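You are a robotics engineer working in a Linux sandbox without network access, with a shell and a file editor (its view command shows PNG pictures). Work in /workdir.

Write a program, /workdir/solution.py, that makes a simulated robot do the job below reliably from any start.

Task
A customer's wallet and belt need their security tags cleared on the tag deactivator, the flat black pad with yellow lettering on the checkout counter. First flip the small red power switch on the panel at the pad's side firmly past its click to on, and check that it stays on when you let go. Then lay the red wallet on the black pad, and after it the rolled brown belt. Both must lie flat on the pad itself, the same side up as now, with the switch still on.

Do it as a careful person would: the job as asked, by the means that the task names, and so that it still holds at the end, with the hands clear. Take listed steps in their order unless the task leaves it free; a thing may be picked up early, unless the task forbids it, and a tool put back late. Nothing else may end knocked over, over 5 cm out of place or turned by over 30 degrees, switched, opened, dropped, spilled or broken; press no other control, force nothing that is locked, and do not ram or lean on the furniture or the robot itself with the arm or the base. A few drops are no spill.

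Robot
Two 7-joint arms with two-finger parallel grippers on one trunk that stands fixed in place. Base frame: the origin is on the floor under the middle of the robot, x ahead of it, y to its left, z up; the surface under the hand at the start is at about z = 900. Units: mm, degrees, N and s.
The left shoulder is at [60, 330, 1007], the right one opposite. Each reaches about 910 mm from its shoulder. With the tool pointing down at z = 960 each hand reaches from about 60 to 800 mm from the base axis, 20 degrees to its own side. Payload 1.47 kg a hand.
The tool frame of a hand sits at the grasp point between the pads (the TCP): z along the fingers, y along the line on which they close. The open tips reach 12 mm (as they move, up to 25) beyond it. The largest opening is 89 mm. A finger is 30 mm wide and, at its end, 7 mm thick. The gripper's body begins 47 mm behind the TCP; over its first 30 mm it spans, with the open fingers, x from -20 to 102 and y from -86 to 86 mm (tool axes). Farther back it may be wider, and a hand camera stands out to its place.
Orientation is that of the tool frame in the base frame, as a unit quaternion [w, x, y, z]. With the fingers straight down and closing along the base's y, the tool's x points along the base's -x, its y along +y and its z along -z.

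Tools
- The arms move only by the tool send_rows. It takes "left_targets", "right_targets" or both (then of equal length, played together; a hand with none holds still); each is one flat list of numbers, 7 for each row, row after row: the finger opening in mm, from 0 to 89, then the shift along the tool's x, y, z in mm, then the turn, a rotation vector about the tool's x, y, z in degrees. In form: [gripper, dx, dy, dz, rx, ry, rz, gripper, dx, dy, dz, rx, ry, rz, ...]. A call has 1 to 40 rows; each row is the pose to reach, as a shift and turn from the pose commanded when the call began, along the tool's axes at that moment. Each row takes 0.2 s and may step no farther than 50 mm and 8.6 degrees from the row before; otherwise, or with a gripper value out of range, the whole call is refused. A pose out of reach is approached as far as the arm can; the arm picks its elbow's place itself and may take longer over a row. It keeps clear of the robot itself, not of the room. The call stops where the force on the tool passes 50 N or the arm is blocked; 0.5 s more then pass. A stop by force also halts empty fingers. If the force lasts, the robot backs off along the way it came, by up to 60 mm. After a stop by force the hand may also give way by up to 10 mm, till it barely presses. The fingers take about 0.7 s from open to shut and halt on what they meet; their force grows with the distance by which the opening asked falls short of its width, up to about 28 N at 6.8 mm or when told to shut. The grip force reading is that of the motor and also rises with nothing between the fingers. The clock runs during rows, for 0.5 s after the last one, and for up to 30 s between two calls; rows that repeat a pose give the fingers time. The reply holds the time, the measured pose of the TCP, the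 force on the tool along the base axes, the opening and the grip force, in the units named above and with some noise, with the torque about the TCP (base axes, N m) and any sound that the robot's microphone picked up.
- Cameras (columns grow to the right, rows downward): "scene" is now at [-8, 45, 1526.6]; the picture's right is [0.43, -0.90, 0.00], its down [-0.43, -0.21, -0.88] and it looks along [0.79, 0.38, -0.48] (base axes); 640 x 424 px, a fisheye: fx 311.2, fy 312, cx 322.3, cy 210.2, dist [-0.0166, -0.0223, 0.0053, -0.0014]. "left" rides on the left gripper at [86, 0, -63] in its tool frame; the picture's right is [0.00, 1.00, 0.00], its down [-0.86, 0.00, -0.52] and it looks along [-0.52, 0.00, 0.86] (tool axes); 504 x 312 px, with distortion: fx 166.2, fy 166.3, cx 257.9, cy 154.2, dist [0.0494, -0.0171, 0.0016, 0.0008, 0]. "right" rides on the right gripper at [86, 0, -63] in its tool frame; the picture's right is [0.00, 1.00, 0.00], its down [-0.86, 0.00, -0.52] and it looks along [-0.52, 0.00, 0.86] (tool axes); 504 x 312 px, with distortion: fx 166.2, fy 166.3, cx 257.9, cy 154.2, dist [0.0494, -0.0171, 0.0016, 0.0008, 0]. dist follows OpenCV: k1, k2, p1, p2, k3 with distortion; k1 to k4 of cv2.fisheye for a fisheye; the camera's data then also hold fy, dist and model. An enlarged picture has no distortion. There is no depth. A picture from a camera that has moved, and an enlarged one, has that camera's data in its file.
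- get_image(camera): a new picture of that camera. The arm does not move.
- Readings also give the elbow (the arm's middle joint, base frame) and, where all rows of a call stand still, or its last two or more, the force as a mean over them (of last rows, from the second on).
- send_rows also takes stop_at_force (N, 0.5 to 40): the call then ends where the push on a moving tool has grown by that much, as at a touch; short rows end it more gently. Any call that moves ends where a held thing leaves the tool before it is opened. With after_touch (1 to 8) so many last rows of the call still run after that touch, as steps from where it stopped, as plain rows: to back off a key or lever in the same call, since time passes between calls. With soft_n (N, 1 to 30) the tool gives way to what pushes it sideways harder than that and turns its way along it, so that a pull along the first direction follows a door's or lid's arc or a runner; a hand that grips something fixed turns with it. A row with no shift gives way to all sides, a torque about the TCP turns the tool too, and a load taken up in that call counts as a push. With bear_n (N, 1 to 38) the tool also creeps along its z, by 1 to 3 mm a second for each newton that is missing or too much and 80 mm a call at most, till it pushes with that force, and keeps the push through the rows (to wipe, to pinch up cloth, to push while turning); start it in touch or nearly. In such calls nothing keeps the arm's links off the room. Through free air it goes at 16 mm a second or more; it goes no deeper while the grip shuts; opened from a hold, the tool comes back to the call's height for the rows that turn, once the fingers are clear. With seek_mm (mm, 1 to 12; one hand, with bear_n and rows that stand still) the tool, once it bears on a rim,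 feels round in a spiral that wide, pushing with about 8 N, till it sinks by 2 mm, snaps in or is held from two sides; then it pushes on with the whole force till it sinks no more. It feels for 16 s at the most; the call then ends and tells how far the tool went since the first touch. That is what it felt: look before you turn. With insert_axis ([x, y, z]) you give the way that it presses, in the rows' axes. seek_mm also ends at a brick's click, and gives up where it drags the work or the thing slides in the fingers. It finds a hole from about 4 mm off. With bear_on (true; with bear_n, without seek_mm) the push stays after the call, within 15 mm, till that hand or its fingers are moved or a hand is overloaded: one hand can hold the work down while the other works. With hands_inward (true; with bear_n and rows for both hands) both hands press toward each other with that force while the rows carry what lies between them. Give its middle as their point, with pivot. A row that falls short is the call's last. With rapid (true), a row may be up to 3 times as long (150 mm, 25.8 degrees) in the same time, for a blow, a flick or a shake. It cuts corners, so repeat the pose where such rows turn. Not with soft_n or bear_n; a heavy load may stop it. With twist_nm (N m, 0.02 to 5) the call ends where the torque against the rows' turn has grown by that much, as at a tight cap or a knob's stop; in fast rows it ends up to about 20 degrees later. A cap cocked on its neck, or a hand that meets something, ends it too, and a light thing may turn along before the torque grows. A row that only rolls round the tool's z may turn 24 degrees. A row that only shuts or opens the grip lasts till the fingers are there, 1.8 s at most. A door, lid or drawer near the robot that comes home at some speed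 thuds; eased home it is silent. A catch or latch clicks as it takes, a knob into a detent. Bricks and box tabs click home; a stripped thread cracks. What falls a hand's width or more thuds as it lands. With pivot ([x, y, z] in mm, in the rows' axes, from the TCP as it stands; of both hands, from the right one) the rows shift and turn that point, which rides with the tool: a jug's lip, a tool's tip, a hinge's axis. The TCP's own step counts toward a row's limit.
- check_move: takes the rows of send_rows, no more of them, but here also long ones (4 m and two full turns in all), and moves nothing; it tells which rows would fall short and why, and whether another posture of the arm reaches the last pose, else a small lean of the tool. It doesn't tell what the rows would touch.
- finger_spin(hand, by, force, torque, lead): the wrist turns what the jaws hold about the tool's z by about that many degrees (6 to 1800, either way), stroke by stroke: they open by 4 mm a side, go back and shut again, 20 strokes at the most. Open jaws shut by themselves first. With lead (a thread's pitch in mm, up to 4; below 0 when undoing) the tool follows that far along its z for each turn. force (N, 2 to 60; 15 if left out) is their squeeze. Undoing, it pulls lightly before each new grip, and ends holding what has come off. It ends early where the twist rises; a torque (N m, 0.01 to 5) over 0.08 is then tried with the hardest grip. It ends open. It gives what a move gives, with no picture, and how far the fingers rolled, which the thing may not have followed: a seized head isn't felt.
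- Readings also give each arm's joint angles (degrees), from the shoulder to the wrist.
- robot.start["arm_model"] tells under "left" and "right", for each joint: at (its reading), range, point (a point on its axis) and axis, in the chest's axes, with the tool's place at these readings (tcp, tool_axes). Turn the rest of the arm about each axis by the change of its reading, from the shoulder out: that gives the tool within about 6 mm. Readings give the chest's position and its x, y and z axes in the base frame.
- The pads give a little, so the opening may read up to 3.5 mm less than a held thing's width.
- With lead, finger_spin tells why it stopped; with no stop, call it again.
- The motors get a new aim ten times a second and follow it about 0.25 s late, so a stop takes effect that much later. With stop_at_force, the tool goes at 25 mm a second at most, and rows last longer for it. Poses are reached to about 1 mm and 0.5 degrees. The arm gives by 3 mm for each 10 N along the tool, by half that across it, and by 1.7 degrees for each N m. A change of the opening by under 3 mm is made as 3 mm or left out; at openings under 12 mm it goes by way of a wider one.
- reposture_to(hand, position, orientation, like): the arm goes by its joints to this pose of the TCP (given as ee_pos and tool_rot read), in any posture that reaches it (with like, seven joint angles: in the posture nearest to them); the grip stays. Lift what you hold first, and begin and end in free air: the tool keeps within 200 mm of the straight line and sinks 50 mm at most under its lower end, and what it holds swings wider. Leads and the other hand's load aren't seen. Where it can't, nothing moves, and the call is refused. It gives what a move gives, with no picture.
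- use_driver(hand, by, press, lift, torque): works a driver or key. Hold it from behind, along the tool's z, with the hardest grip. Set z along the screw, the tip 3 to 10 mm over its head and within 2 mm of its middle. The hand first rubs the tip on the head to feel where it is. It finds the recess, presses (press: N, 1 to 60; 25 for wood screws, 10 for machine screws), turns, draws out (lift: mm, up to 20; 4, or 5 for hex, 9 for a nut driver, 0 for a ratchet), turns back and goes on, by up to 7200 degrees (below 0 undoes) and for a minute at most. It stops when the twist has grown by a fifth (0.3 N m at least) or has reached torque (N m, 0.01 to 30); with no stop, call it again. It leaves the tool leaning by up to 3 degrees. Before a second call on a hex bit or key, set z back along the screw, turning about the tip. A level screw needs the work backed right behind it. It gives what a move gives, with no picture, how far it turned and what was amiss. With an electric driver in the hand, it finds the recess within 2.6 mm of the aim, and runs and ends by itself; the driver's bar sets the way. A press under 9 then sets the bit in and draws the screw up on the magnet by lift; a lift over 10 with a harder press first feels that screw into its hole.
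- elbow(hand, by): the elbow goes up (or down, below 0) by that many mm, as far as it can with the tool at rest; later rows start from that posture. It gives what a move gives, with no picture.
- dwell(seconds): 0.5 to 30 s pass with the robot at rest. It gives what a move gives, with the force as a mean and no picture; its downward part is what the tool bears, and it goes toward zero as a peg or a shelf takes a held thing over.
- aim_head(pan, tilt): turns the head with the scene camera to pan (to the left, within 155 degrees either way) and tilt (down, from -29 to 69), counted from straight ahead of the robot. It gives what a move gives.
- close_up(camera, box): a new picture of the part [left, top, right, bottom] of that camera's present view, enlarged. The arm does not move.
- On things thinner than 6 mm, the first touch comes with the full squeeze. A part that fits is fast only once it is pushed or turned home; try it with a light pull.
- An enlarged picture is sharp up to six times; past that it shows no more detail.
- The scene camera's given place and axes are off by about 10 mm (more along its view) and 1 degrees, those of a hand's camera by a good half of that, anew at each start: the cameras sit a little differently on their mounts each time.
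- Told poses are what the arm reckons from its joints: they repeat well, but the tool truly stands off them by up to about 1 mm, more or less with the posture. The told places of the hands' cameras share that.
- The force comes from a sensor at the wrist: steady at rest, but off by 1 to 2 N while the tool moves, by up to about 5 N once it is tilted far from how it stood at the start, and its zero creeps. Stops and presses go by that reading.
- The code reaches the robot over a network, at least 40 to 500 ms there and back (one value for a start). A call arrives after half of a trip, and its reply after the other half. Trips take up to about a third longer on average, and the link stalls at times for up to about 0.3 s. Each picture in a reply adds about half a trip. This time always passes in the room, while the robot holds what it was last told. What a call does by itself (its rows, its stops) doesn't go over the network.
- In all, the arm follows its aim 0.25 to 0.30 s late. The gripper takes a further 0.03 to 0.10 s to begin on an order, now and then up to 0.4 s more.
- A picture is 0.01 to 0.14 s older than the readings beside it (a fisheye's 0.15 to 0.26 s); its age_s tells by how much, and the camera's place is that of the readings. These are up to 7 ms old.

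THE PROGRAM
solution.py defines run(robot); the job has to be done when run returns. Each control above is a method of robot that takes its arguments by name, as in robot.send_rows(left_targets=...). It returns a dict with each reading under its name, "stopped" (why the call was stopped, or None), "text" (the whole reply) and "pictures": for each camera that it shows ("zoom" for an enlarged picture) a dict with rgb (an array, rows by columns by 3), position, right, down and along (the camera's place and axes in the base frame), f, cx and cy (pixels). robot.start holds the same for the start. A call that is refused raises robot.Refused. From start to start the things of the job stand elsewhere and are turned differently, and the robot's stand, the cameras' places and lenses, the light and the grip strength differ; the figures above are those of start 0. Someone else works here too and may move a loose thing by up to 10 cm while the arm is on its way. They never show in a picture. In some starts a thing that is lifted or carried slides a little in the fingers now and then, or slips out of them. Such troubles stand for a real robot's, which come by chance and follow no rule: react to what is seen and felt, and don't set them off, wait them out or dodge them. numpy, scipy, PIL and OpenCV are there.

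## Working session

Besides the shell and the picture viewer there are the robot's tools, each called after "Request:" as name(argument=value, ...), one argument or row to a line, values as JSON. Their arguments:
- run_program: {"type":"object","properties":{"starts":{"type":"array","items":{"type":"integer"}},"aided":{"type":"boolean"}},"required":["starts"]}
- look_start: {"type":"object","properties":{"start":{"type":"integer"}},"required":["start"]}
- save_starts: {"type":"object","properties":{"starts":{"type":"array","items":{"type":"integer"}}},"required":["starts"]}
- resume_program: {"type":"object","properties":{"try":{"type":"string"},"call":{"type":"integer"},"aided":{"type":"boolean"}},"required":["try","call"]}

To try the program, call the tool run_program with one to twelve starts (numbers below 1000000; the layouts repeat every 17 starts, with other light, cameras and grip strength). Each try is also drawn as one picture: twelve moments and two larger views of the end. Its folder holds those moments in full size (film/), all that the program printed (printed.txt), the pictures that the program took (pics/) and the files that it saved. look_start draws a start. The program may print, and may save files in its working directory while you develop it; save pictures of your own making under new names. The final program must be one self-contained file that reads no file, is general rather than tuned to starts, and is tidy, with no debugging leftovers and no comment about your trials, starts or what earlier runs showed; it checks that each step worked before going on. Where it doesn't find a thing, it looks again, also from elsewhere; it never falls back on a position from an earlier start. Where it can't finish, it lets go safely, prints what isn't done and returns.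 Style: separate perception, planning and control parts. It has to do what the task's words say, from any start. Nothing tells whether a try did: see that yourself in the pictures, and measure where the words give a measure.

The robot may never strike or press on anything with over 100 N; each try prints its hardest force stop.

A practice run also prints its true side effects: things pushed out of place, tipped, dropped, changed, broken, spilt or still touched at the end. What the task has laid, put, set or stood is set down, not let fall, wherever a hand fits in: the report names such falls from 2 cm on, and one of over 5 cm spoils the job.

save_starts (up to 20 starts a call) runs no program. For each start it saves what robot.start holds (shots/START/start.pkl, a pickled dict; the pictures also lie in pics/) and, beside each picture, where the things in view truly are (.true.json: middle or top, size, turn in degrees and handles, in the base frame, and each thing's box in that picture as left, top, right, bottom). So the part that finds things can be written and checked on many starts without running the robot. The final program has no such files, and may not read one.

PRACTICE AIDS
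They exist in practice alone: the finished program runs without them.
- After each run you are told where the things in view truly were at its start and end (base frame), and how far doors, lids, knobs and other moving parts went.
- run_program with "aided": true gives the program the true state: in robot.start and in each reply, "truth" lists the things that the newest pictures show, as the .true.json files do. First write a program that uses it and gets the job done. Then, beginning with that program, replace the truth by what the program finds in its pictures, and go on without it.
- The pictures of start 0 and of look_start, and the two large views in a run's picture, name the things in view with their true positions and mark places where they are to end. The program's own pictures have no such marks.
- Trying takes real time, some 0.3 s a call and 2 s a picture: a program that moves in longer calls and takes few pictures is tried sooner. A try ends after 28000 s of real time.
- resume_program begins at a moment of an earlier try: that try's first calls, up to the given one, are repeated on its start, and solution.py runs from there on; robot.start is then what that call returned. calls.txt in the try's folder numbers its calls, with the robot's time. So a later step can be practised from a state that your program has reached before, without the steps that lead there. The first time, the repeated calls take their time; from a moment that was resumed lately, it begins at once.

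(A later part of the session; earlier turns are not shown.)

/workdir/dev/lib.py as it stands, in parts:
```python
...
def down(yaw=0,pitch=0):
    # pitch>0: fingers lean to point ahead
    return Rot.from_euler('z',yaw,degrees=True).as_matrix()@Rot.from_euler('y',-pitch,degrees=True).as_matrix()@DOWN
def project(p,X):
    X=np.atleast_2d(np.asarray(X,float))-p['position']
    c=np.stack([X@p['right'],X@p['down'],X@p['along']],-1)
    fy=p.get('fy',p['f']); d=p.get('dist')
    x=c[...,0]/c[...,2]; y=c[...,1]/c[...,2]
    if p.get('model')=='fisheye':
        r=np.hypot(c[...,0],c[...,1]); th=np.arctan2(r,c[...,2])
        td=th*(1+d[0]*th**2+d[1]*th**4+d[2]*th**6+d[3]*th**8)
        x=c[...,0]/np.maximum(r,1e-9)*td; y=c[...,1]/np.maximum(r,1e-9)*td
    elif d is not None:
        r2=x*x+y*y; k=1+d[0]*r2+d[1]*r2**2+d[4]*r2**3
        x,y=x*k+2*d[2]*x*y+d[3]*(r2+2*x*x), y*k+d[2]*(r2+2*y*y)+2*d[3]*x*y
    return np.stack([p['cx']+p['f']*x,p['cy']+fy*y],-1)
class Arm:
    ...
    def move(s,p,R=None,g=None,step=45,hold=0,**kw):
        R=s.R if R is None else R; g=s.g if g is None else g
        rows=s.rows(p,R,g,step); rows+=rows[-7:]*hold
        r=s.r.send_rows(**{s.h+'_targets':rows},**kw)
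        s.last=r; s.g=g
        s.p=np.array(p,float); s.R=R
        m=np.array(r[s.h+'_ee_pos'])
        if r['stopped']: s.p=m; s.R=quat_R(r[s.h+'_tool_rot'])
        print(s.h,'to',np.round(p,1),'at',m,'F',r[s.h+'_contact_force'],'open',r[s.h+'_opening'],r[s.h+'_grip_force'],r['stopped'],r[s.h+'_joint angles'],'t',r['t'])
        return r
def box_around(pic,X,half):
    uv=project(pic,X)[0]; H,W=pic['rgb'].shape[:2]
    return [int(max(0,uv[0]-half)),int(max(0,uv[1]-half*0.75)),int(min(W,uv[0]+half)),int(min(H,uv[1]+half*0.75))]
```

```bash
cd /workdir; ls -R runs/002_start0; cat runs/002_start0/calls.txt; cat > dev/mont.py <<'E'
import sys
from PIL import Image
out=sys.argv[1]; cols=int(sys.argv[2]); size=int(sys.argv[3]); fs=sys.argv[4:]
ims=[Image.open(f).convert('RGB') for f in fs]
ims=[i.resize((size,int(i.height*size/i.width)),Image.LANCZOS) for i in ims]
h=max(i.height for i in ims); rows=(len(ims)+cols-1)//cols
W=Image.new('RGB',(size*cols,h*rows))
for k,i in enumerate(ims): W.paste(i,(size*(k%cols),h*(k//cols)))
W.save(out)
E
python3 dev/mont.py pics/m.png 3 640 runs/002_start0/pics/*zoom*.png
```

```text
runs/002_start0:
calls.txt
film
film.png
pics
printed.txt
solution.py

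runs/002_start0/film:
00_0s.png
01_0s.png
02_2s.png
03_2s.png
04_2s.png
05_7s.png
06_7s.png
07_12s.png
08_12s.png
09_12s.png
10_16s.png
11_16s.png

runs/002_start0/pics:
000_left.json
000_left.png
000_right.json
000_right.png
000_scene.json
000_scene.png
002_scene.json
002_scene.png
003_zoom.json
003_zoom.png
004_zoom.json
004_zoom.png
005_zoom.json
005_zoom.png
007_left.json
007_left.png
008_zoom.json
008_zoom.png
012_right.json
012_right.png
013_zoom.json
013_zoom.png
016_right.json
016_right.png
017_zoom.json
017_zoom.png
1 1.4 s aim_head
2 1.7 s get_image
3 2.2 s close_up
4 2.7 s close_up
5 3.2 s close_up
6 6.4 s send_rows
7 6.7 s get_image
8 7.2 s close_up
9 9.6 s send_rows
10 11.6 s send_rows
11 11.9 s get_image
12 12.4 s close_up
13 14.8 s send_rows
14 15.1 s get_image
15 15.6 s close_up
```

View /workdir/pics/m.png

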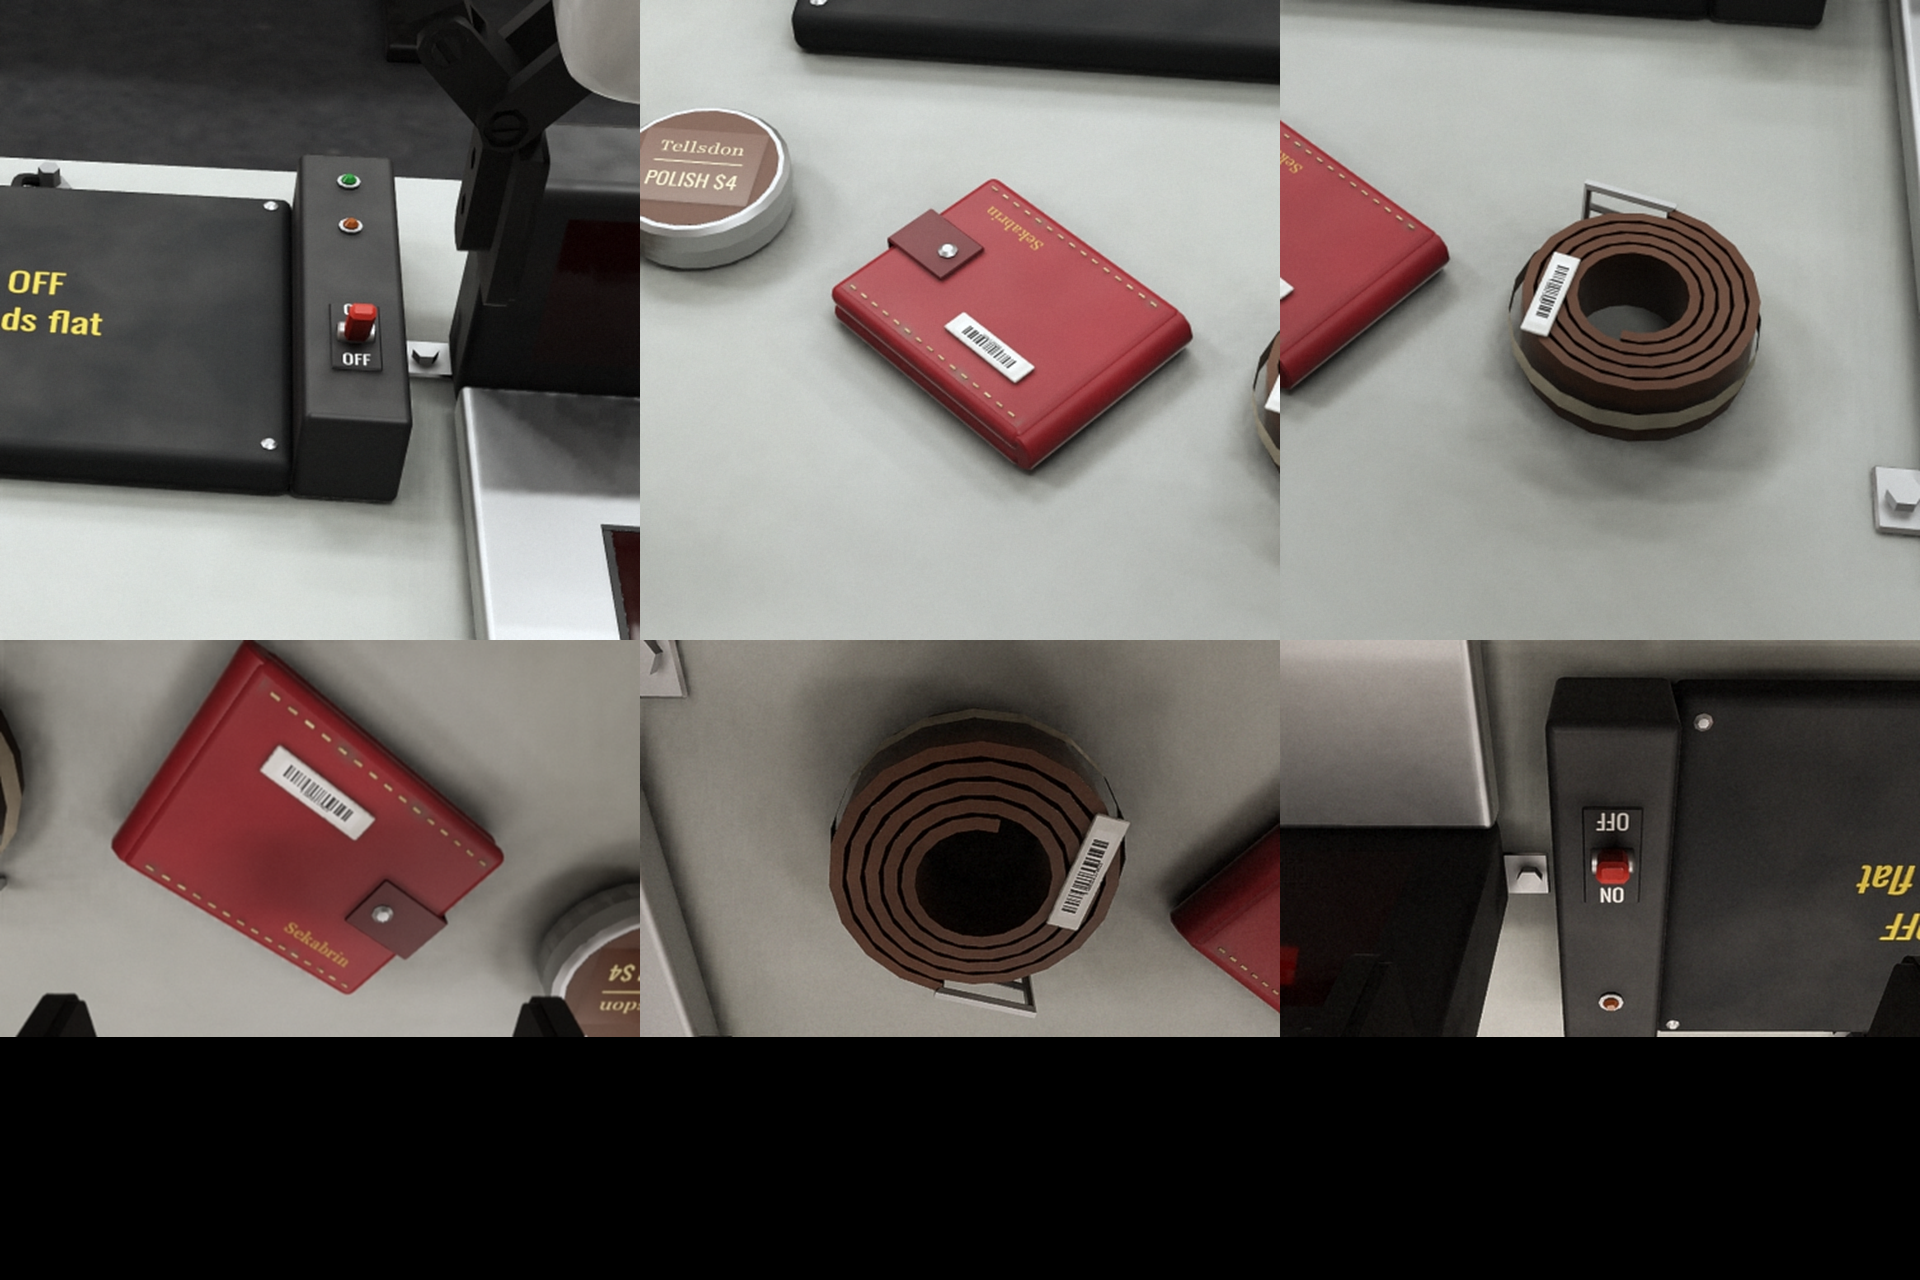

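```bash
cd /workdir; cat > dev/rect.py <<'E'
import sys,json; sys.path.insert(0,'/workdir/dev')
from lib import *
def load(f):
    p=json.load(open(f.replace('.png','.json')))
    for k in ('position','right','down','along'): p[k]=np.array(p[k])
    p['rgb']=np.array(Image.open(f).convert('RGB')); return p
def rect(p,c,z,yaw=0,half=80,res=4,grid=True):
    n=int(half*2*res); a=(np.arange(n)+.5)/res-half
    U,V=np.meshgrid(a,-a); cy,sy=np.cos(np.radians(yaw)),np.sin(np.radians(yaw))
    X=np.stack([c[0]+U*cy-V*sy,c[1]+U*sy+V*cy,np.full_like(U,z)],-1)
    uv=project(p,X).astype(np.float32)
    im=cv2.remap(p['rgb'],uv[...,0],uv[...,1],cv2.INTER_CUBIC)
    if grid:
        o=im.copy()
        for t in range(-int(half//10)*10,int(half)+1,10):
            k=int((t+half)*res); col=(0,255,255) if t%50==0 else (0,200,0)
            cv2.line(o,(k,0),(k,n),col,1); cv2.line(o,(0,k),(n,k),col,1)
        im=cv2.addWeighted(im,.7,o,.3,0)
    return im
E
python3 -c "
import sys; sys.path.insert(0,'dev')
from rect import *
d='runs/002_start0/pics/'
a=rect(load(d+'008_zoom.png'),[494,107],917,52,70,5)
b=rect(load(d+'004_zoom.png'),[494,107],917,52,70,5)
c=rect(load(d+'013_zoom.png'),[461,-39],934,164,70,5)
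e=rect(load(d+'005_zoom.png'),[461,-39],934,164,70,5)
Image.fromarray(np.vstack([np.hstack([a,b]),np.hstack([c,e])])).save('pics/m.png')
"
```

```text
(no output)
```

View /workdir/pics/m.png

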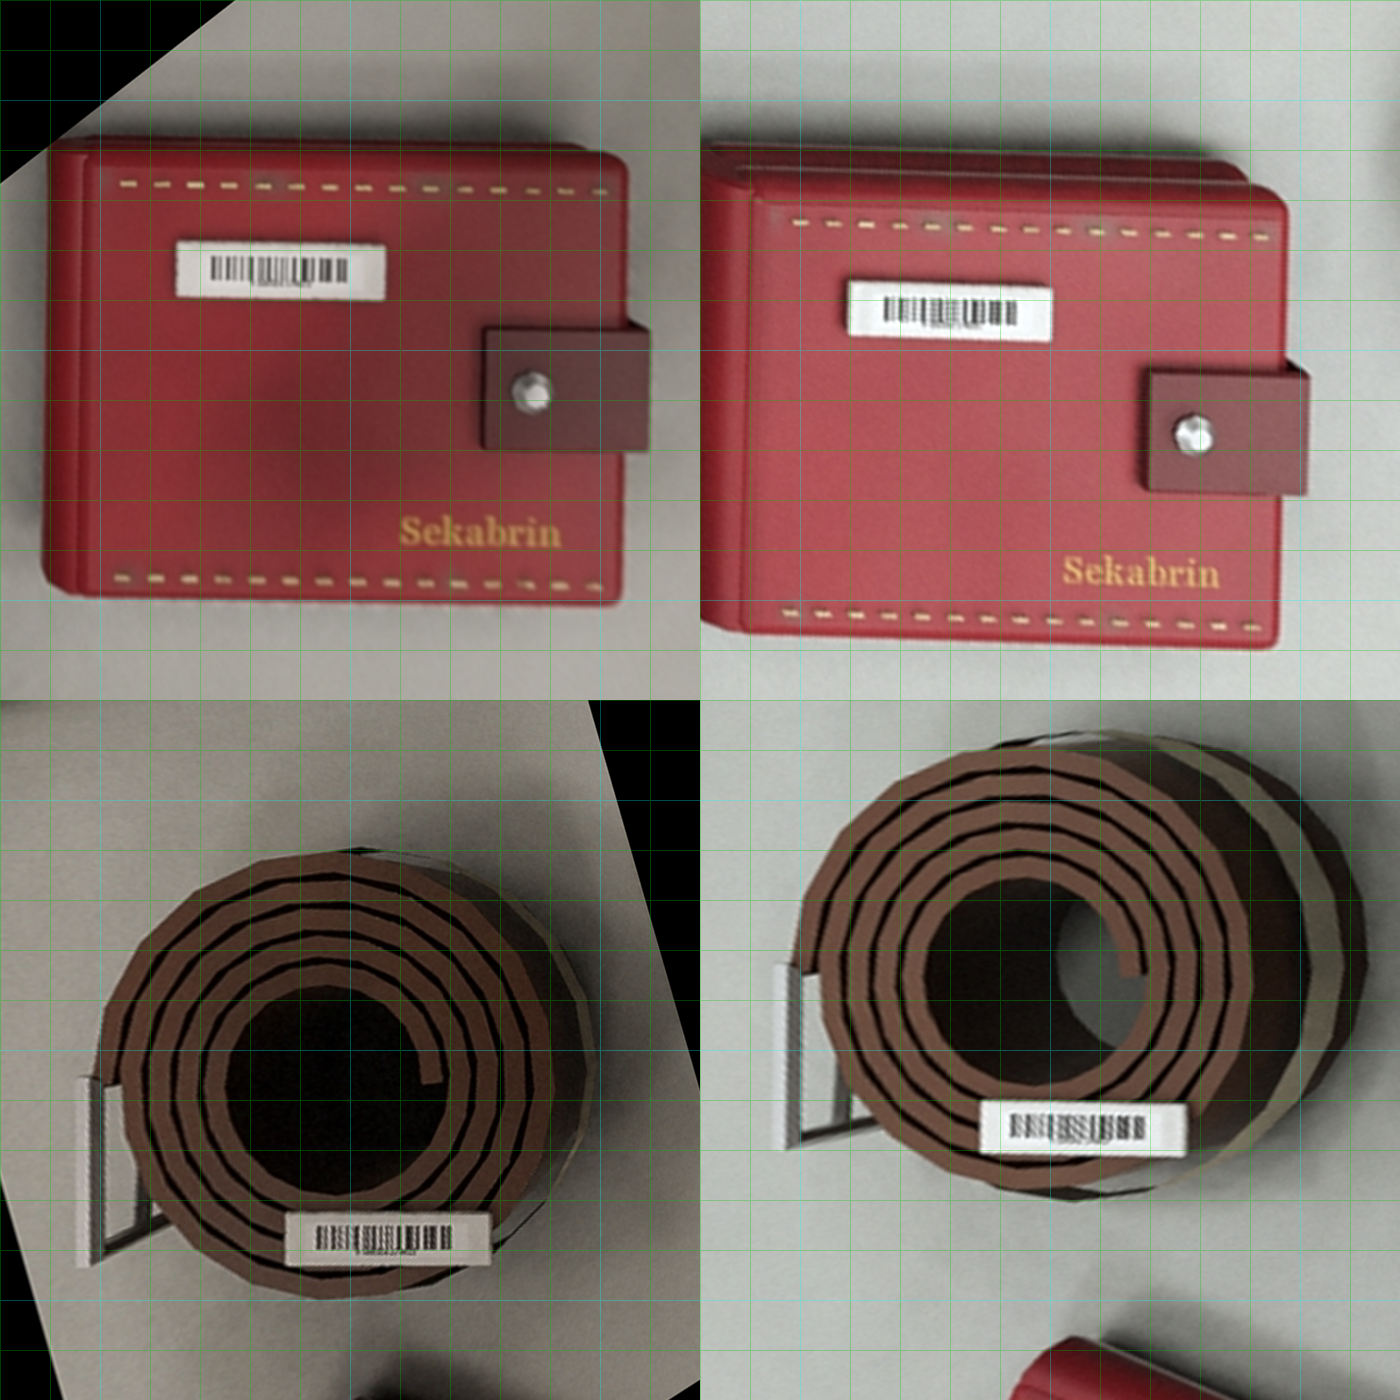

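```bash
cd /workdir; cat > dev/e2.py <<'E'
def run(robot):
    T={t['name']:t for t in robot.start['truth']}
    L=Arm(robot,'left');Rr=Arm(robot,'right')
    robot.aim_head(pan=5,tilt=48)
    w=np.array(T['tagged wallet']['centre']); b=np.array(T['tagged belt']['centre'])
    L.move([400,200,950],down(52))
    L.move([400,200,900],stop_at_force=3,step=5)
    L.move([400,200,950],g=0,hold=4)
    L.move([400,200,900],stop_at_force=3,step=5)
    L.move([400,200,970],g=89)
    L.move([w[0],w[1],970]);L.move([w[0],w[1],945])
    pic=robot.get_image(camera='left')['pictures']['left']
    r=L.move([w[0],w[1],915],stop_at_force=5,step=2); print(r['left_moment'])
    pic=robot.get_image(camera='left')['pictures']['left']
    r=L.move(L.p+[0,0,30],step=10)
    pic=robot.get_image(camera='left')['pictures']['left']
    L.move([w[0],w[1],1000])
    L.move([400,300,1200],down(0))
    Rr.move([b[0],b[1]-25,980],down(0),g=50)
    r=Rr.move([b[0],b[1]-25,930],stop_at_force=4,step=3);print(r['right_moment'])
    pic=robot.get_image(camera='right')['pictures']['right']
    Rr.move(Rr.p+[0,0,50])
E
cat dev/lib.py dev/e2.py > solution.py
```

```text
(no output)
```

Request:
run_program(
  starts=[0],
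  aided=true,
)

```text
start 0: the program ran to its end; ended at 32 s after 19 calls; force stops 0; side effects: none; picture: runs/003_start0/film.png
truly, at the start (base frame, mm): tag deactivator power switch middle [704.0, -95.0, 964.0], turned to -25.0 degrees (shut -25.0, open 25.0); tagged wallet middle [494.0, 107.0, 909.0], turned 52.0 degrees; tag deactivator pad top [760.0, 80.0, 922.0], turned -90.0 degrees; tagged belt middle [461.0, -39.0, 917.0], turned 164.0 degrees; priced polish tin middle [550.0, 245.0, 912.0], turned -90.0 degrees
truly, at the end (base frame, mm): tag deactivator power switch middle [704.0, -95.0, 964.0], turned to -25.0 degrees (shut -25.0, open 25.0); tagged wallet middle [424.0, 158.0, 909.0], turned 52.0 degrees; tag deactivator pad top [760.0, 80.0, 922.0], turned -90.0 degrees; tagged belt middle [461.0, -39.0, 917.0], turned 164.0 degrees; priced polish tin middle [550.0, 245.0, 912.0], turned -90.0 degrees
truly, parts that move: tag deactivator power switch turns from -25 (shut) to 25 (open) degrees: -25 at the start, -25 to -25 on the way, -25 at the end
left to [400 200 950] at [399.2 200.3 949.9] F [-0.3, -0.2, 0.1] open 88.7 0.0 None [42.5, -20.7, -20.0, 139.3, -7.9, 60.5, -100.1] t 3.6
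left to [400 200 900] at [400.3 200.1 930.8] F [-0.2, 0.3, 1.0] open 88.7 0.1 stopped in row 6 (left hand): the force on the tool changed by as much as was asked; the commanded pose now lies on the row's line, as far along as the tool got [42.4, -19.4, -20.4, 141.5, -7.9, 56.7, -100.5] t 5.7
left to [400 200 950] at [399.6 199.6 949.8] F [0.0, 0.0, -0.3] open 0.0 22.2 None [42.3, -20.4, -19.7, 139.1, -7.9, 60.7, -100.1] t 7.5
left to [400 200 900] at [399.7 199.2 943.1] F [-0.1, -0.1, -0.1] open 0.0 22.4 stopped in row 3 (left hand): the force on the tool changed by as much as was asked; the commanded pose now lies on the row's line, as far along as the tool got [42.3, -19.9, -19.8, 139.7, -7.8, 59.5, -100.2] t 9.0
left to [400 200 970] at [399.9 201.3 970.7] F [0.1, 0.2, -0.3] open 88.7 0.0 None [42.0, -21.9, -19.3, 136.8, -7.7, 64.2, -100.4] t 10.6
left to [494. 107. 970.] at [493.2 107.9 971.9] F [0.1, 0.1, -0.2] open 88.7 0.0 None [45.1, 3.3, -18.4, 112.5, 1.3, 64.4, -101.7] t 12.8
left to [494. 107. 945.] at [493.1 107.  945.6] F [0.0, 0.1, -0.2] open 88.7 0.1 None [44.8, 4.8, -18.1, 115.2, 1.8, 60.3, -102.0] t 14.6
left to [494. 107. 915.] at [493.5 107.2 930.8] F [-0.1, 0.0, 1.6] open 88.7 0.1 stopped in row 11 (left hand): the force on the tool changed by as much as was asked; the commanded pose now lies on the row's line, as far along as the tool got [44.5, 5.9, -17.8, 116.4, 2.1, 58.2, -102.2] t 18.0
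[0.06, 0.05, 0.01]
left to [493.5 107.2 960.8] at [493.5 107.  960.7] F [-0.1, 0.0, -0.4] open 88.7 0.0 None [44.3, 3.9, -17.5, 113.6, 1.4, 62.6, -101.7] t 19.9
left to [ 494.  107. 1000.] at [493.6 106.4 999.8] F [-0.2, 0.0, -0.3] open 88.7 0.1 None [44.0, 2.4, -17.1, 108.8, 0.9, 68.9, -101.3] t 21.5
left to [ 400  300 1200] at [ 400.5  299.7 1199. ] F [0.5, -0.2, -0.3] open 88.7 0.1 None [44.1, -24.2, -26.7, 98.5, -10.9, 103.1, -163.3] t 23.7
right to [461. -64. 980.] at [461.1 -64.5 980. ] F [-0.5, -0.5, 0.4] open 50.0 0.0 None [50.8, 1.9, -17.6, 112.6, 0.7, 65.7, -146.9] t 25.9
right to [461. -64. 930.] at [461.1 -64.2 930.2] F [0.0, 0.0, 0.2] open 50.0 0.1 None [50.2, 4.5, -17.0, 118.1, 1.5, 57.6, -147.6] t 30.2
[0.0, 0.0, 0.01]
right to [461. -64. 980.] at [460.9 -63.9 980.4] F [0.0, 0.0, -0.1] open 50.0 0.1 None [49.8, 1.8, -16.4, 112.8, 0.5, 65.5, -146.8] t 32.1
```

```bash
cd /workdir; cat > dev/e3.py <<'E'
def truth(robot,cam,name):
    r=robot.get_image(camera=cam)
    return {t['name']:t for t in r['truth']}[name]
def run(robot):
    T={t['name']:t for t in robot.start['truth']}
    L=Arm(robot,'left');Rr=Arm(robot,'right')
    robot.aim_head(pan=5,tilt=48)
    w=np.array(T['tagged wallet']['centre'])
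    yaw=T['tagged wallet']['yaw']%180
    for z in (1000,950,940):
        L.move([w[0],w[1],z],down(yaw))
        t=truth(robot,'left','tagged wallet'); w=np.array(t['centre']); print(t)
    L.move([w[0],w[1],936],hold=2)
    r=L.move([w[0],w[1],915],stop_at_force=8,step=1); print(r['left_moment'])
    r=robot.dwell(seconds=0.5); print(r['left_contact_force'],r['left_moment'],r['left_opening'])
    print(truth(robot,'left','tagged wallet'))
    r=L.move([w[0],w[1],915],stop_at_force=12,step=1); print(r['left_moment'])
    r=robot.dwell(seconds=0.5); print(r['left_contact_force'],r['left_moment'],r['left_opening'])
    print(truth(robot,'left','tagged wallet'))
    r=L.move(L.p+[0,0,15],step=5)
    print(truth(robot,'left','tagged wallet'))
E
cat dev/lib.py dev/e3.py > solution.py
```

```text
(no output)
```

Request:
run_program(
  starts=[0,2],
  aided=true,
)

```text
start 0: the program ran to its end; ended at 21 s after 16 calls; force stops 0; side effects: none; picture: runs/004_start0/film.png
truly, at the start (base frame, mm): tag deactivator power switch middle [704.0, -95.0, 964.0], turned to -25.0 degrees (shut -25.0, open 25.0); tagged wallet middle [494.0, 107.0, 909.0], turned 52.0 degrees; tag deactivator pad top [760.0, 80.0, 922.0], turned -90.0 degrees; tagged belt middle [461.0, -39.0, 917.0], turned 164.0 degrees; priced polish tin middle [550.0, 245.0, 912.0], turned -90.0 degrees
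truly, at the end (base frame, mm): tag deactivator power switch middle [704.0, -95.0, 964.0], turned to -25.0 degrees (shut -25.0, open 25.0); tagged wallet middle [455.0, 148.0, 909.0], turned 52.0 degrees; tag deactivator pad top [760.0, 80.0, 922.0], turned -90.0 degrees; tagged belt middle [461.0, -39.0, 917.0], turned 164.0 degrees; priced polish tin middle [550.0, 245.0, 912.0], turned -90.0 degrees
truly, parts that move: tag deactivator power switch turns from -25 (shut) to 25 (open) degrees: -25 at the start, -25 to -25 on the way, -25 at the end
left to [ 494.  107. 1000.] at [ 494.   107.4 1000.4] F [0.0, -0.1, 0.4] open 88.7 0.0 None [48.2, 2.6, -21.5, 108.5, 1.2, 69.1, -101.6] t 3.6
{'name': 'tagged wallet', 'centre': [494.0, 107.0, 909.0], 'size': [113.0, 90.0, 19.0], 'yaw': 52.0, 'tilt': 0, 'foot_top_z': [900.0, 919.0]}
left to [494. 107. 950.] at [494.5 107.2 950.2] F [-0.1, 0.2, 0.1] open 88.7 0.2 None [47.5, 4.8, -21.0, 114.6, 2.1, 61.0, -102.4] t 5.4
{'name': 'tagged wallet', 'centre': [455.0, 148.0, 909.0], 'size': [113.0, 90.0, 19.0], 'yaw': 53.0, 'tilt': 0, 'foot_top_z': [900.0, 919.0]}
left to [455. 148. 940.] at [454.8 148.4 939.5] F [0.1, 0.0, 0.1] open 88.7 0.0 None [46.4, -5.4, -21.3, 127.2, -2.1, 57.6, -101.6] t 7.1
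{'name': 'tagged wallet', 'centre': [455.0, 148.0, 909.0], 'size': [113.0, 90.0, 19.0], 'yaw': 53.0, 'tilt': 0, 'foot_top_z': [900.0, 919.0]}
left to [455. 148. 936.] at [455.2 148.  936. ] F [0.0, 0.0, 0.1] open 88.7 0.0 None [46.4, -4.9, -21.3, 127.4, -1.9, 57.2, -101.7] t 9.0
left to [455. 148. 915.] at [455.9 147.4 930.1] F [0.1, -0.1, 2.7] open 89.2 0.4 stopped in row 13 (left hand): the force on the tool changed by as much as was asked; the commanded pose now lies on the row's line, as far along as the tool got [46.3, -3.9, -21.2, 127.3, -1.8, 56.8, -101.7] t 12.4
[0.1, 0.1, 0.01]
[0.1, 0.1, 2.5] [0.06, 0.09, 0.0] 89.2
{'name': 'tagged wallet', 'centre': [455.0, 148.0, 909.0], 'size': [113.0, 90.0, 19.0], 'yaw': 53.0, 'tilt': 0, 'foot_top_z': [900.0, 919.0]}
left to [455. 148. 915.] at [455.8 147.5 929.4] F [-0.3, 0.1, 3.3] open 89.6 0.9 stopped in row 10 (left hand): the force on the tool changed by as much as was asked; the commanded pose now lies on the row's line, as far along as the tool got [46.1, -3.9, -21.0, 127.4, -1.7, 56.7, -101.8] t 17.1
[0.08, 0.13, 0.02]
[-0.3, 0.0, 3.2] [0.09, 0.11, 0.01] 89.6
{'name': 'tagged wallet', 'centre': [455.0, 148.0, 909.0], 'size': [113.0, 90.0, 19.0], 'yaw': 52.0, 'tilt': 0, 'foot_top_z': [900.0, 919.0]}
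left to [455.8 147.5 944.4] at [454.9 147.9 943.1] F [0.0, 0.1, -0.1] open 88.7 0.0 None [46.0, -5.2, -20.8, 126.4, -2.2, 58.7, -101.5] t 20.4
{'name': 'tagged wallet', 'centre': [455.0, 148.0, 909.0], 'size': [113.0, 90.0, 19.0], 'yaw': 52.0, 'tilt': 0, 'foot_top_z': [900.0, 919.0]}

start 2: the program ran to its end; ended at 21 s after 16 calls; force stops 0; side effects: none; picture: runs/004_start2/film.png
truly, at the start (base frame, mm): tag deactivator power switch middle [754.0, -95.0, 964.0], turned to -25.0 degrees (shut -25.0, open 25.0); tagged wallet middle [356.0, 222.0, 909.0], turned 73.0 degrees; tag deactivator pad top [810.0, 80.0, 922.0], turned -90.0 degrees; tagged belt middle [354.0, 69.0, 917.0], turned -133.0 degrees; cash register clear key middle [567.0, -610.0, 1057.0], slid to -0.0 (shut 0.0, open 5.0); cash register drawer middle [474.0, -700.0, 931.0], slid to 0.0 (shut 0.0, open 260.0); cash register cash key middle [567.0, -790.0, 1057.0], slid to -0.0 (shut 0.0, open 5.0); priced polish tin middle [568.0, 220.0, 912.0], turned -90.0 degrees
truly, at the end (base frame, mm): tag deactivator power switch middle [754.0, -95.0, 964.0], turned to -25.0 degrees (shut -25.0, open 25.0); tagged wallet middle [444.0, 216.0, 909.0], turned 73.0 degrees; tag deactivator pad top [810.0, 80.0, 922.0], turned -90.0 degrees; tagged belt middle [354.0, 69.0, 917.0], turned -133.0 degrees; priced polish tin middle [568.0, 220.0, 912.0], turned -90.0 degrees; cash register clear key middle [567.0, -610.0, 1057.0], slid to -0.0 (shut 0.0, open 5.0); cash register drawer middle [474.0, -700.0, 931.0], slid to 0.0 (shut 0.0, open 260.0); cash register cash key middle [567.0, -790.0, 1057.0], slid to -0.0 (shut 0.0, open 5.0)
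truly, parts that move: tag deactivator power switch turns from -25 (shut) to 25 (open) degrees: -25 at the start, -25 to -25 on the way, -25 at the end; cash register clear key slides from 0 (shut) to 5 (open) mm: -0 at the start, -0 to -0 on the way, -0 at the end; cash register drawer slides from 0 (shut) to 260 (open) mm: 0 at the start, 0 to 0 on the way, 0 at the end; cash register cash key slides from 0 (shut) to 5 (open) mm: -0 at the start, -0 to -0 on the way, -0 at the end
left to [ 356.  222. 1000.] at [355.6 222.7 999.5] F [-0.2, 0.0, 0.1] open 88.8 0.1 None [54.6, -37.0, -27.9, 140.2, -17.0, 74.0, -70.4] t 4.2
{'name': 'tagged wallet', 'centre': [356.0, 222.0, 909.0], 'size': [113.0, 90.0, 19.0], 'yaw': 73.0, 'tilt': 0, 'foot_top_z': [900.0, 919.0]}
left to [356. 222. 950.] at [355.4 222.1 949.3] F [-0.1, -0.2, -0.2] open 88.8 0.0 None [55.0, -35.1, -31.0, 147.0, -19.1, 65.3, -69.9] t 5.7
{'name': 'tagged wallet', 'centre': [443.0, 216.0, 909.0], 'size': [113.0, 90.0, 19.0], 'yaw': 73.0, 'tilt': 0, 'foot_top_z': [900.0, 919.0]}
left to [443. 216. 940.] at [443.3 216.1 939.9] F [-0.1, -0.2, -0.1] open 88.8 0.1 None [59.8, -15.4, -40.9, 133.7, -11.8, 58.6, -80.9] t 7.5
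{'name': 'tagged wallet', 'centre': [443.0, 216.0, 909.0], 'size': [113.0, 90.0, 19.0], 'yaw': 73.0, 'tilt': 0, 'foot_top_z': [900.0, 919.0]}
left to [443. 216. 936.] at [443.1 216.  935.7] F [-0.2, 0.0, 0.2] open 88.8 0.1 None [59.7, -15.2, -41.0, 134.2, -11.8, 57.8, -80.9] t 9.3
left to [443. 216. 915.] at [443.5 215.5 929.7] F [-0.2, 0.9, 2.3] open 89.3 0.3 stopped in row 13 (left hand): the force on the tool changed by as much as was asked; the commanded pose now lies on the row's line, as far along as the tool got [59.5, -14.9, -40.9, 135.3, -11.8, 56.0, -80.9] t 12.6
[-0.02, -0.12, 0.04]
[0.1, -0.1, 3.6] [-0.08, -0.18, 0.01] 89.3
{'name': 'tagged wallet', 'centre': [444.0, 216.0, 909.0], 'size': [113.0, 90.0, 19.0], 'yaw': 73.0, 'tilt': 0, 'foot_top_z': [900.0, 919.0]}
left to [443. 216. 915.] at [444.  215.3 929.1] F [-0.5, 0.5, 4.0] open 89.6 1.3 stopped in row 11 (left hand): the force on the tool changed by as much as was asked; the commanded pose now lies on the row's line, as far along as the tool got [59.4, -14.5, -40.9, 135.0, -11.4, 56.1, -81.3] t 17.1
[-0.04, -0.05, -0.01]
[0.2, -0.8, 3.7] [-0.04, -0.14, -0.02] 89.6
{'name': 'tagged wallet', 'centre': [444.0, 216.0, 909.0], 'size': [113.0, 90.0, 19.0], 'yaw': 73.0, 'tilt': 0, 'foot_top_z': [900.0, 919.0]}
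left to [444.  215.3 944.1] at [443.4 216.1 943.3] F [0.1, -0.1, 0.0] open 88.8 0.1 None [59.1, -15.5, -40.2, 133.3, -11.4, 59.1, -81.2] t 20.1
{'name': 'tagged wallet', 'centre': [444.0, 216.0, 909.0], 'size': [113.0, 90.0, 19.0], 'yaw': 73.0, 'tilt': 0, 'foot_top_z': [900.0, 919.0]}
```

```bash
cd /workdir; cat > dev/e4.py <<'E'
def run(robot):
    L=Arm(robot,'left');Rr=Arm(robot,'right')
    robot.aim_head(pan=15,tilt=55)
    L.move([330,0,1100],down(0))
    L.move([330,0,925],down(0))
    L.move([330,0,905],stop_at_force=2,step=3)
    for f in (3,6,10,15,20,28):
        r=robot.send_rows(left_targets=[89,0,0,0,0,0,0]*8,bear_n=f,bear_on=True)
        print(f,r['left_ee_pos'],r['left_contact_force'],r['left_opening'],r['left_grip_force'],r['stopped'])
    r=robot.dwell(seconds=2); print(f,r['left_ee_pos'],r['left_contact_force'],r['left_opening'],r['left_grip_force'],r['stopped'])
    sc=robot.get_image(camera='scene')['pictures']['scene']
    robot.close_up(camera='scene',box=box_around(sc,[330,0,940],60))
    L.p=np.array(r['left_ee_pos'])
    L.move([330,0,1000])
    L.move([400,100,1100],down(90),g=40)
    sc=robot.get_image(camera='scene')['pictures']['scene']
    robot.close_up(camera='scene',box=box_around(sc,[400,100,1140],70))
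    L.move([400,100,1100],down(0,50),g=89)
    robot.close_up(camera='scene',box=box_around(sc,[380,100,1110],70))
    L.move([400,100,1100],down(0,50),g=0,hold=4)
    robot.close_up(camera='scene',box=box_around(sc,[380,100,1110],70))
    robot.get_image(camera='left')
    robot.close_up(camera='left',box=[170,150,350,312])
E
cat dev/lib.py dev/e4.py > solution.py
```

```text
(no output)
```

Request:
run_program(
  starts=[12],
  aided=true,
)

```text
start 12: the program ran to its end; ended at 38 s after 23 calls; force stops 0; side effects: none; picture: runs/005_start12/film.png
truly, at the start (base frame, mm): tagged wallet middle [409.0, 227.0, 909.0], turned -79.0 degrees; tag deactivator pad top [760.0, 80.0, 922.0], turned -90.0 degrees; tagged belt middle [580.0, 14.0, 917.0], turned -6.0 degrees; priced polish tin middle [587.0, 220.0, 912.0], turned -90.0 degrees
truly, at the end (base frame, mm): tag deactivator power switch middle [704.0, -95.0, 964.0], turned to -25.0 degrees (shut -25.0, open 25.0); tagged wallet middle [409.0, 227.0, 909.0], turned -79.0 degrees; tag deactivator pad top [760.0, 80.0, 922.0], turned -90.0 degrees; tagged belt middle [580.0, 14.0, 917.0], turned -6.0 degrees; priced polish tin middle [587.0, 220.0, 912.0], turned -90.0 degrees
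truly, parts that move: tag deactivator power switch turns from -25 (shut) to 25 (open) degrees: -25 at the start, -25 to -25 on the way, -25 at the end
left to [ 330    0 1100] at [ 333.    11.5 1107.5] F [0.0, 0.3, -0.5] open 88.8 0.0 None [65.0, -11.2, -13.7, 105.4, -2.7, 85.7, -128.2] t 3.1
left to [330   0 925] at [333.4  13.  932.7] F [0.2, 0.0, 0.2] open 88.8 0.1 None [62.9, -7.5, -13.3, 130.8, -2.0, 56.7, -129.0] t 4.7
left to [330   0 905] at [333.2  12.7 912.1] F [0.0, 0.3, 0.0] open 88.8 0.2 None [62.8, -5.8, -13.3, 132.8, -1.6, 53.1, -129.3] t 6.9
3 [333.4, 12.3, 911.7] [-0.4, 0.9, 2.5] 88.8 0.2 None
6 [333.5, 12.3, 911.7] [-1.1, 1.6, 4.6] 88.8 0.5 None
10 [333.1, 12.1, 911.7] [-2.8, 3.5, 10.3] 89.1 0.4 None
15 [333.1, 12.0, 911.7] [-3.2, 3.3, 13.4] 89.1 0.5 None
20 [333.1, 11.9, 911.6] [-5.1, 5.7, 19.4] 89.1 0.8 None
28 [333.6, 11.0, 911.2] [-7.6, 8.6, 27.4] 89.6 1.2 None
28 [333.6, 10.9, 911.2] [-7.5, 8.3, 27.3] 89.6 1.6 None
left to [ 330    0 1000] at [329.    1.2 986. ] F [0.0, -0.1, -0.1] open 88.8 0.1 None [62.4, -9.4, -11.1, 123.7, -1.9, 65.5, -127.6] t 26.5
left to [ 400  100 1100] at [ 399.8  101.8 1086.1] F [-0.1, -0.2, 0.0] open 40.5 0.1 None [45.9, -13.8, -10.4, 111.6, -2.3, 81.8, -54.2] t 29.7
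left to [ 400  100 1100] at [ 398.9  101.6 1085.4] F [-0.1, -0.4, 0.4] open 88.8 0.1 None [56.5, -38.7, -6.3, 146.9, -57.1, 50.1, -99.4] t 34.1
left to [ 400  100 1100] at [ 399.   101.6 1085.7] F [-0.1, -0.4, 0.6] open 0.0 22.7 None [56.5, -38.6, -6.3, 146.8, -57.0, 50.1, -99.3] t 37.0
```

```bash
cd /workdir; python3 dev/mont.py pics/m.png 3 600 runs/005_start12/pics/*zoom*.png runs/005_start12/pics/0[1-9]*left.png
```

```text
(no output)
```

View /workdir/pics/m.png

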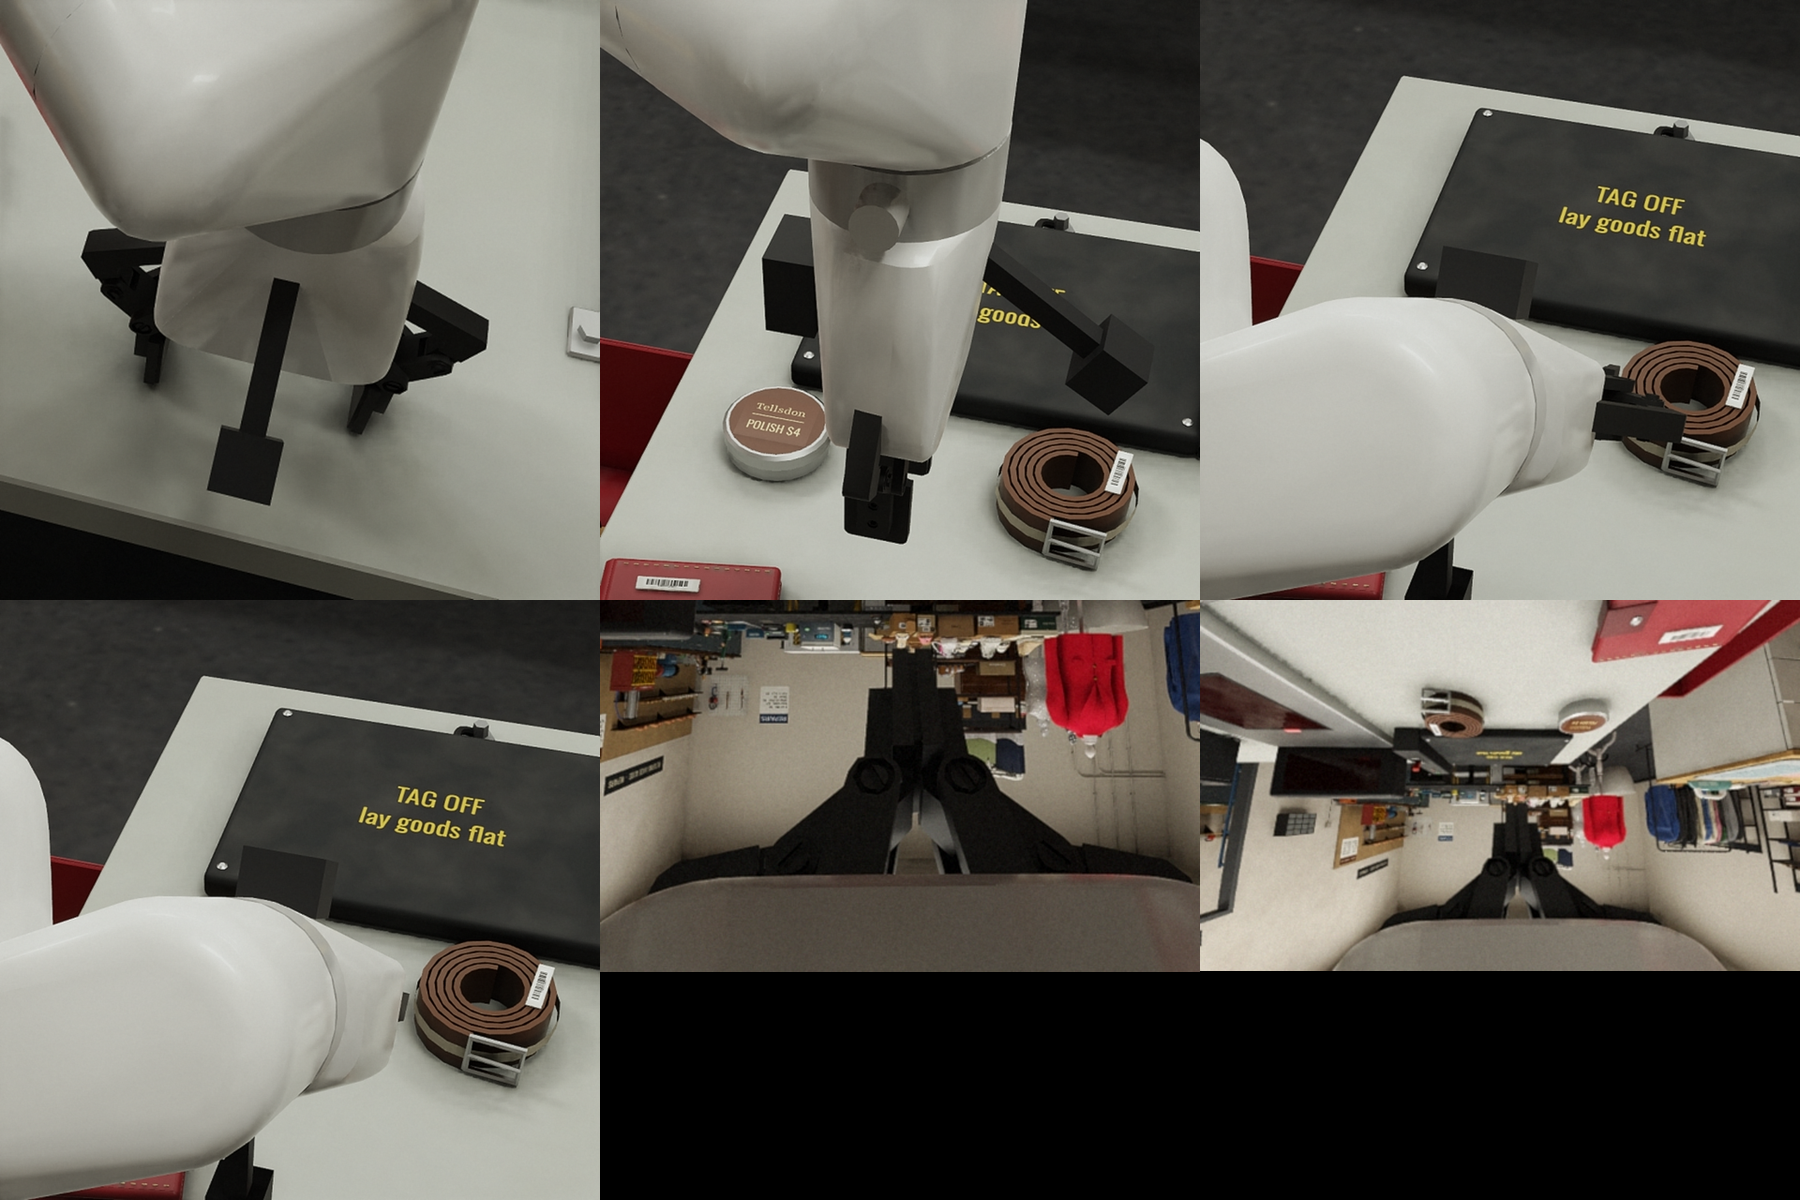

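```bash
cd /workdir; python3 - <<'E'
s=open('dev/lib.py').read()
s=s.replace("if r['stopped']: s.p=m;","if r['stopped'] or np.linalg.norm(m-s.p)>3: s.p=m;")
open('dev/lib.py','w').write(s)
E
cat > dev/e3.py <<'E'
def truth(robot,cam,name):
    r=robot.get_image(camera=cam)
    return {t['name']:t for t in r['truth']}[name]
def run(robot):
    T={t['name']:t for t in robot.start['truth']}
    L=Arm(robot,'left');Rr=Arm(robot,'right')
    robot.aim_head(pan=5,tilt=48)
    Rr.move([370,-350,1200])
    w=np.array(T['tagged wallet']['centre'])
    yaw=T['tagged wallet']['yaw']%180
    for z in (1000,950,940):
        L.move([w[0],w[1],z],down(yaw))
        t=truth(robot,'left','tagged wallet'); w=np.array(t['centre']); print(t)
    L.move([w[0],w[1],934],hold=2)
    for z in (931,929,927,925,922,918,915):
        r=L.move([w[0],w[1],z],step=1,hold=2); print(r['left_moment'])
        if abs(r['left_contact_force'][2])>35: break
    print(truth(robot,'left','tagged wallet'))
    r=L.move(L.p+[0,0,25],step=5)
    print(truth(robot,'left','tagged wallet'))
    r=robot.dwell(seconds=3); print(r['left_contact_force'],r['left_moment'],r['left_opening'],r['left_grip_force'])
    r=L.move(L.p-[0,0,24],step=5)
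    print(truth(robot,'left','tagged wallet'))
E
cat dev/lib.py dev/e3.py > solution.py
```

```text
(no output)
```

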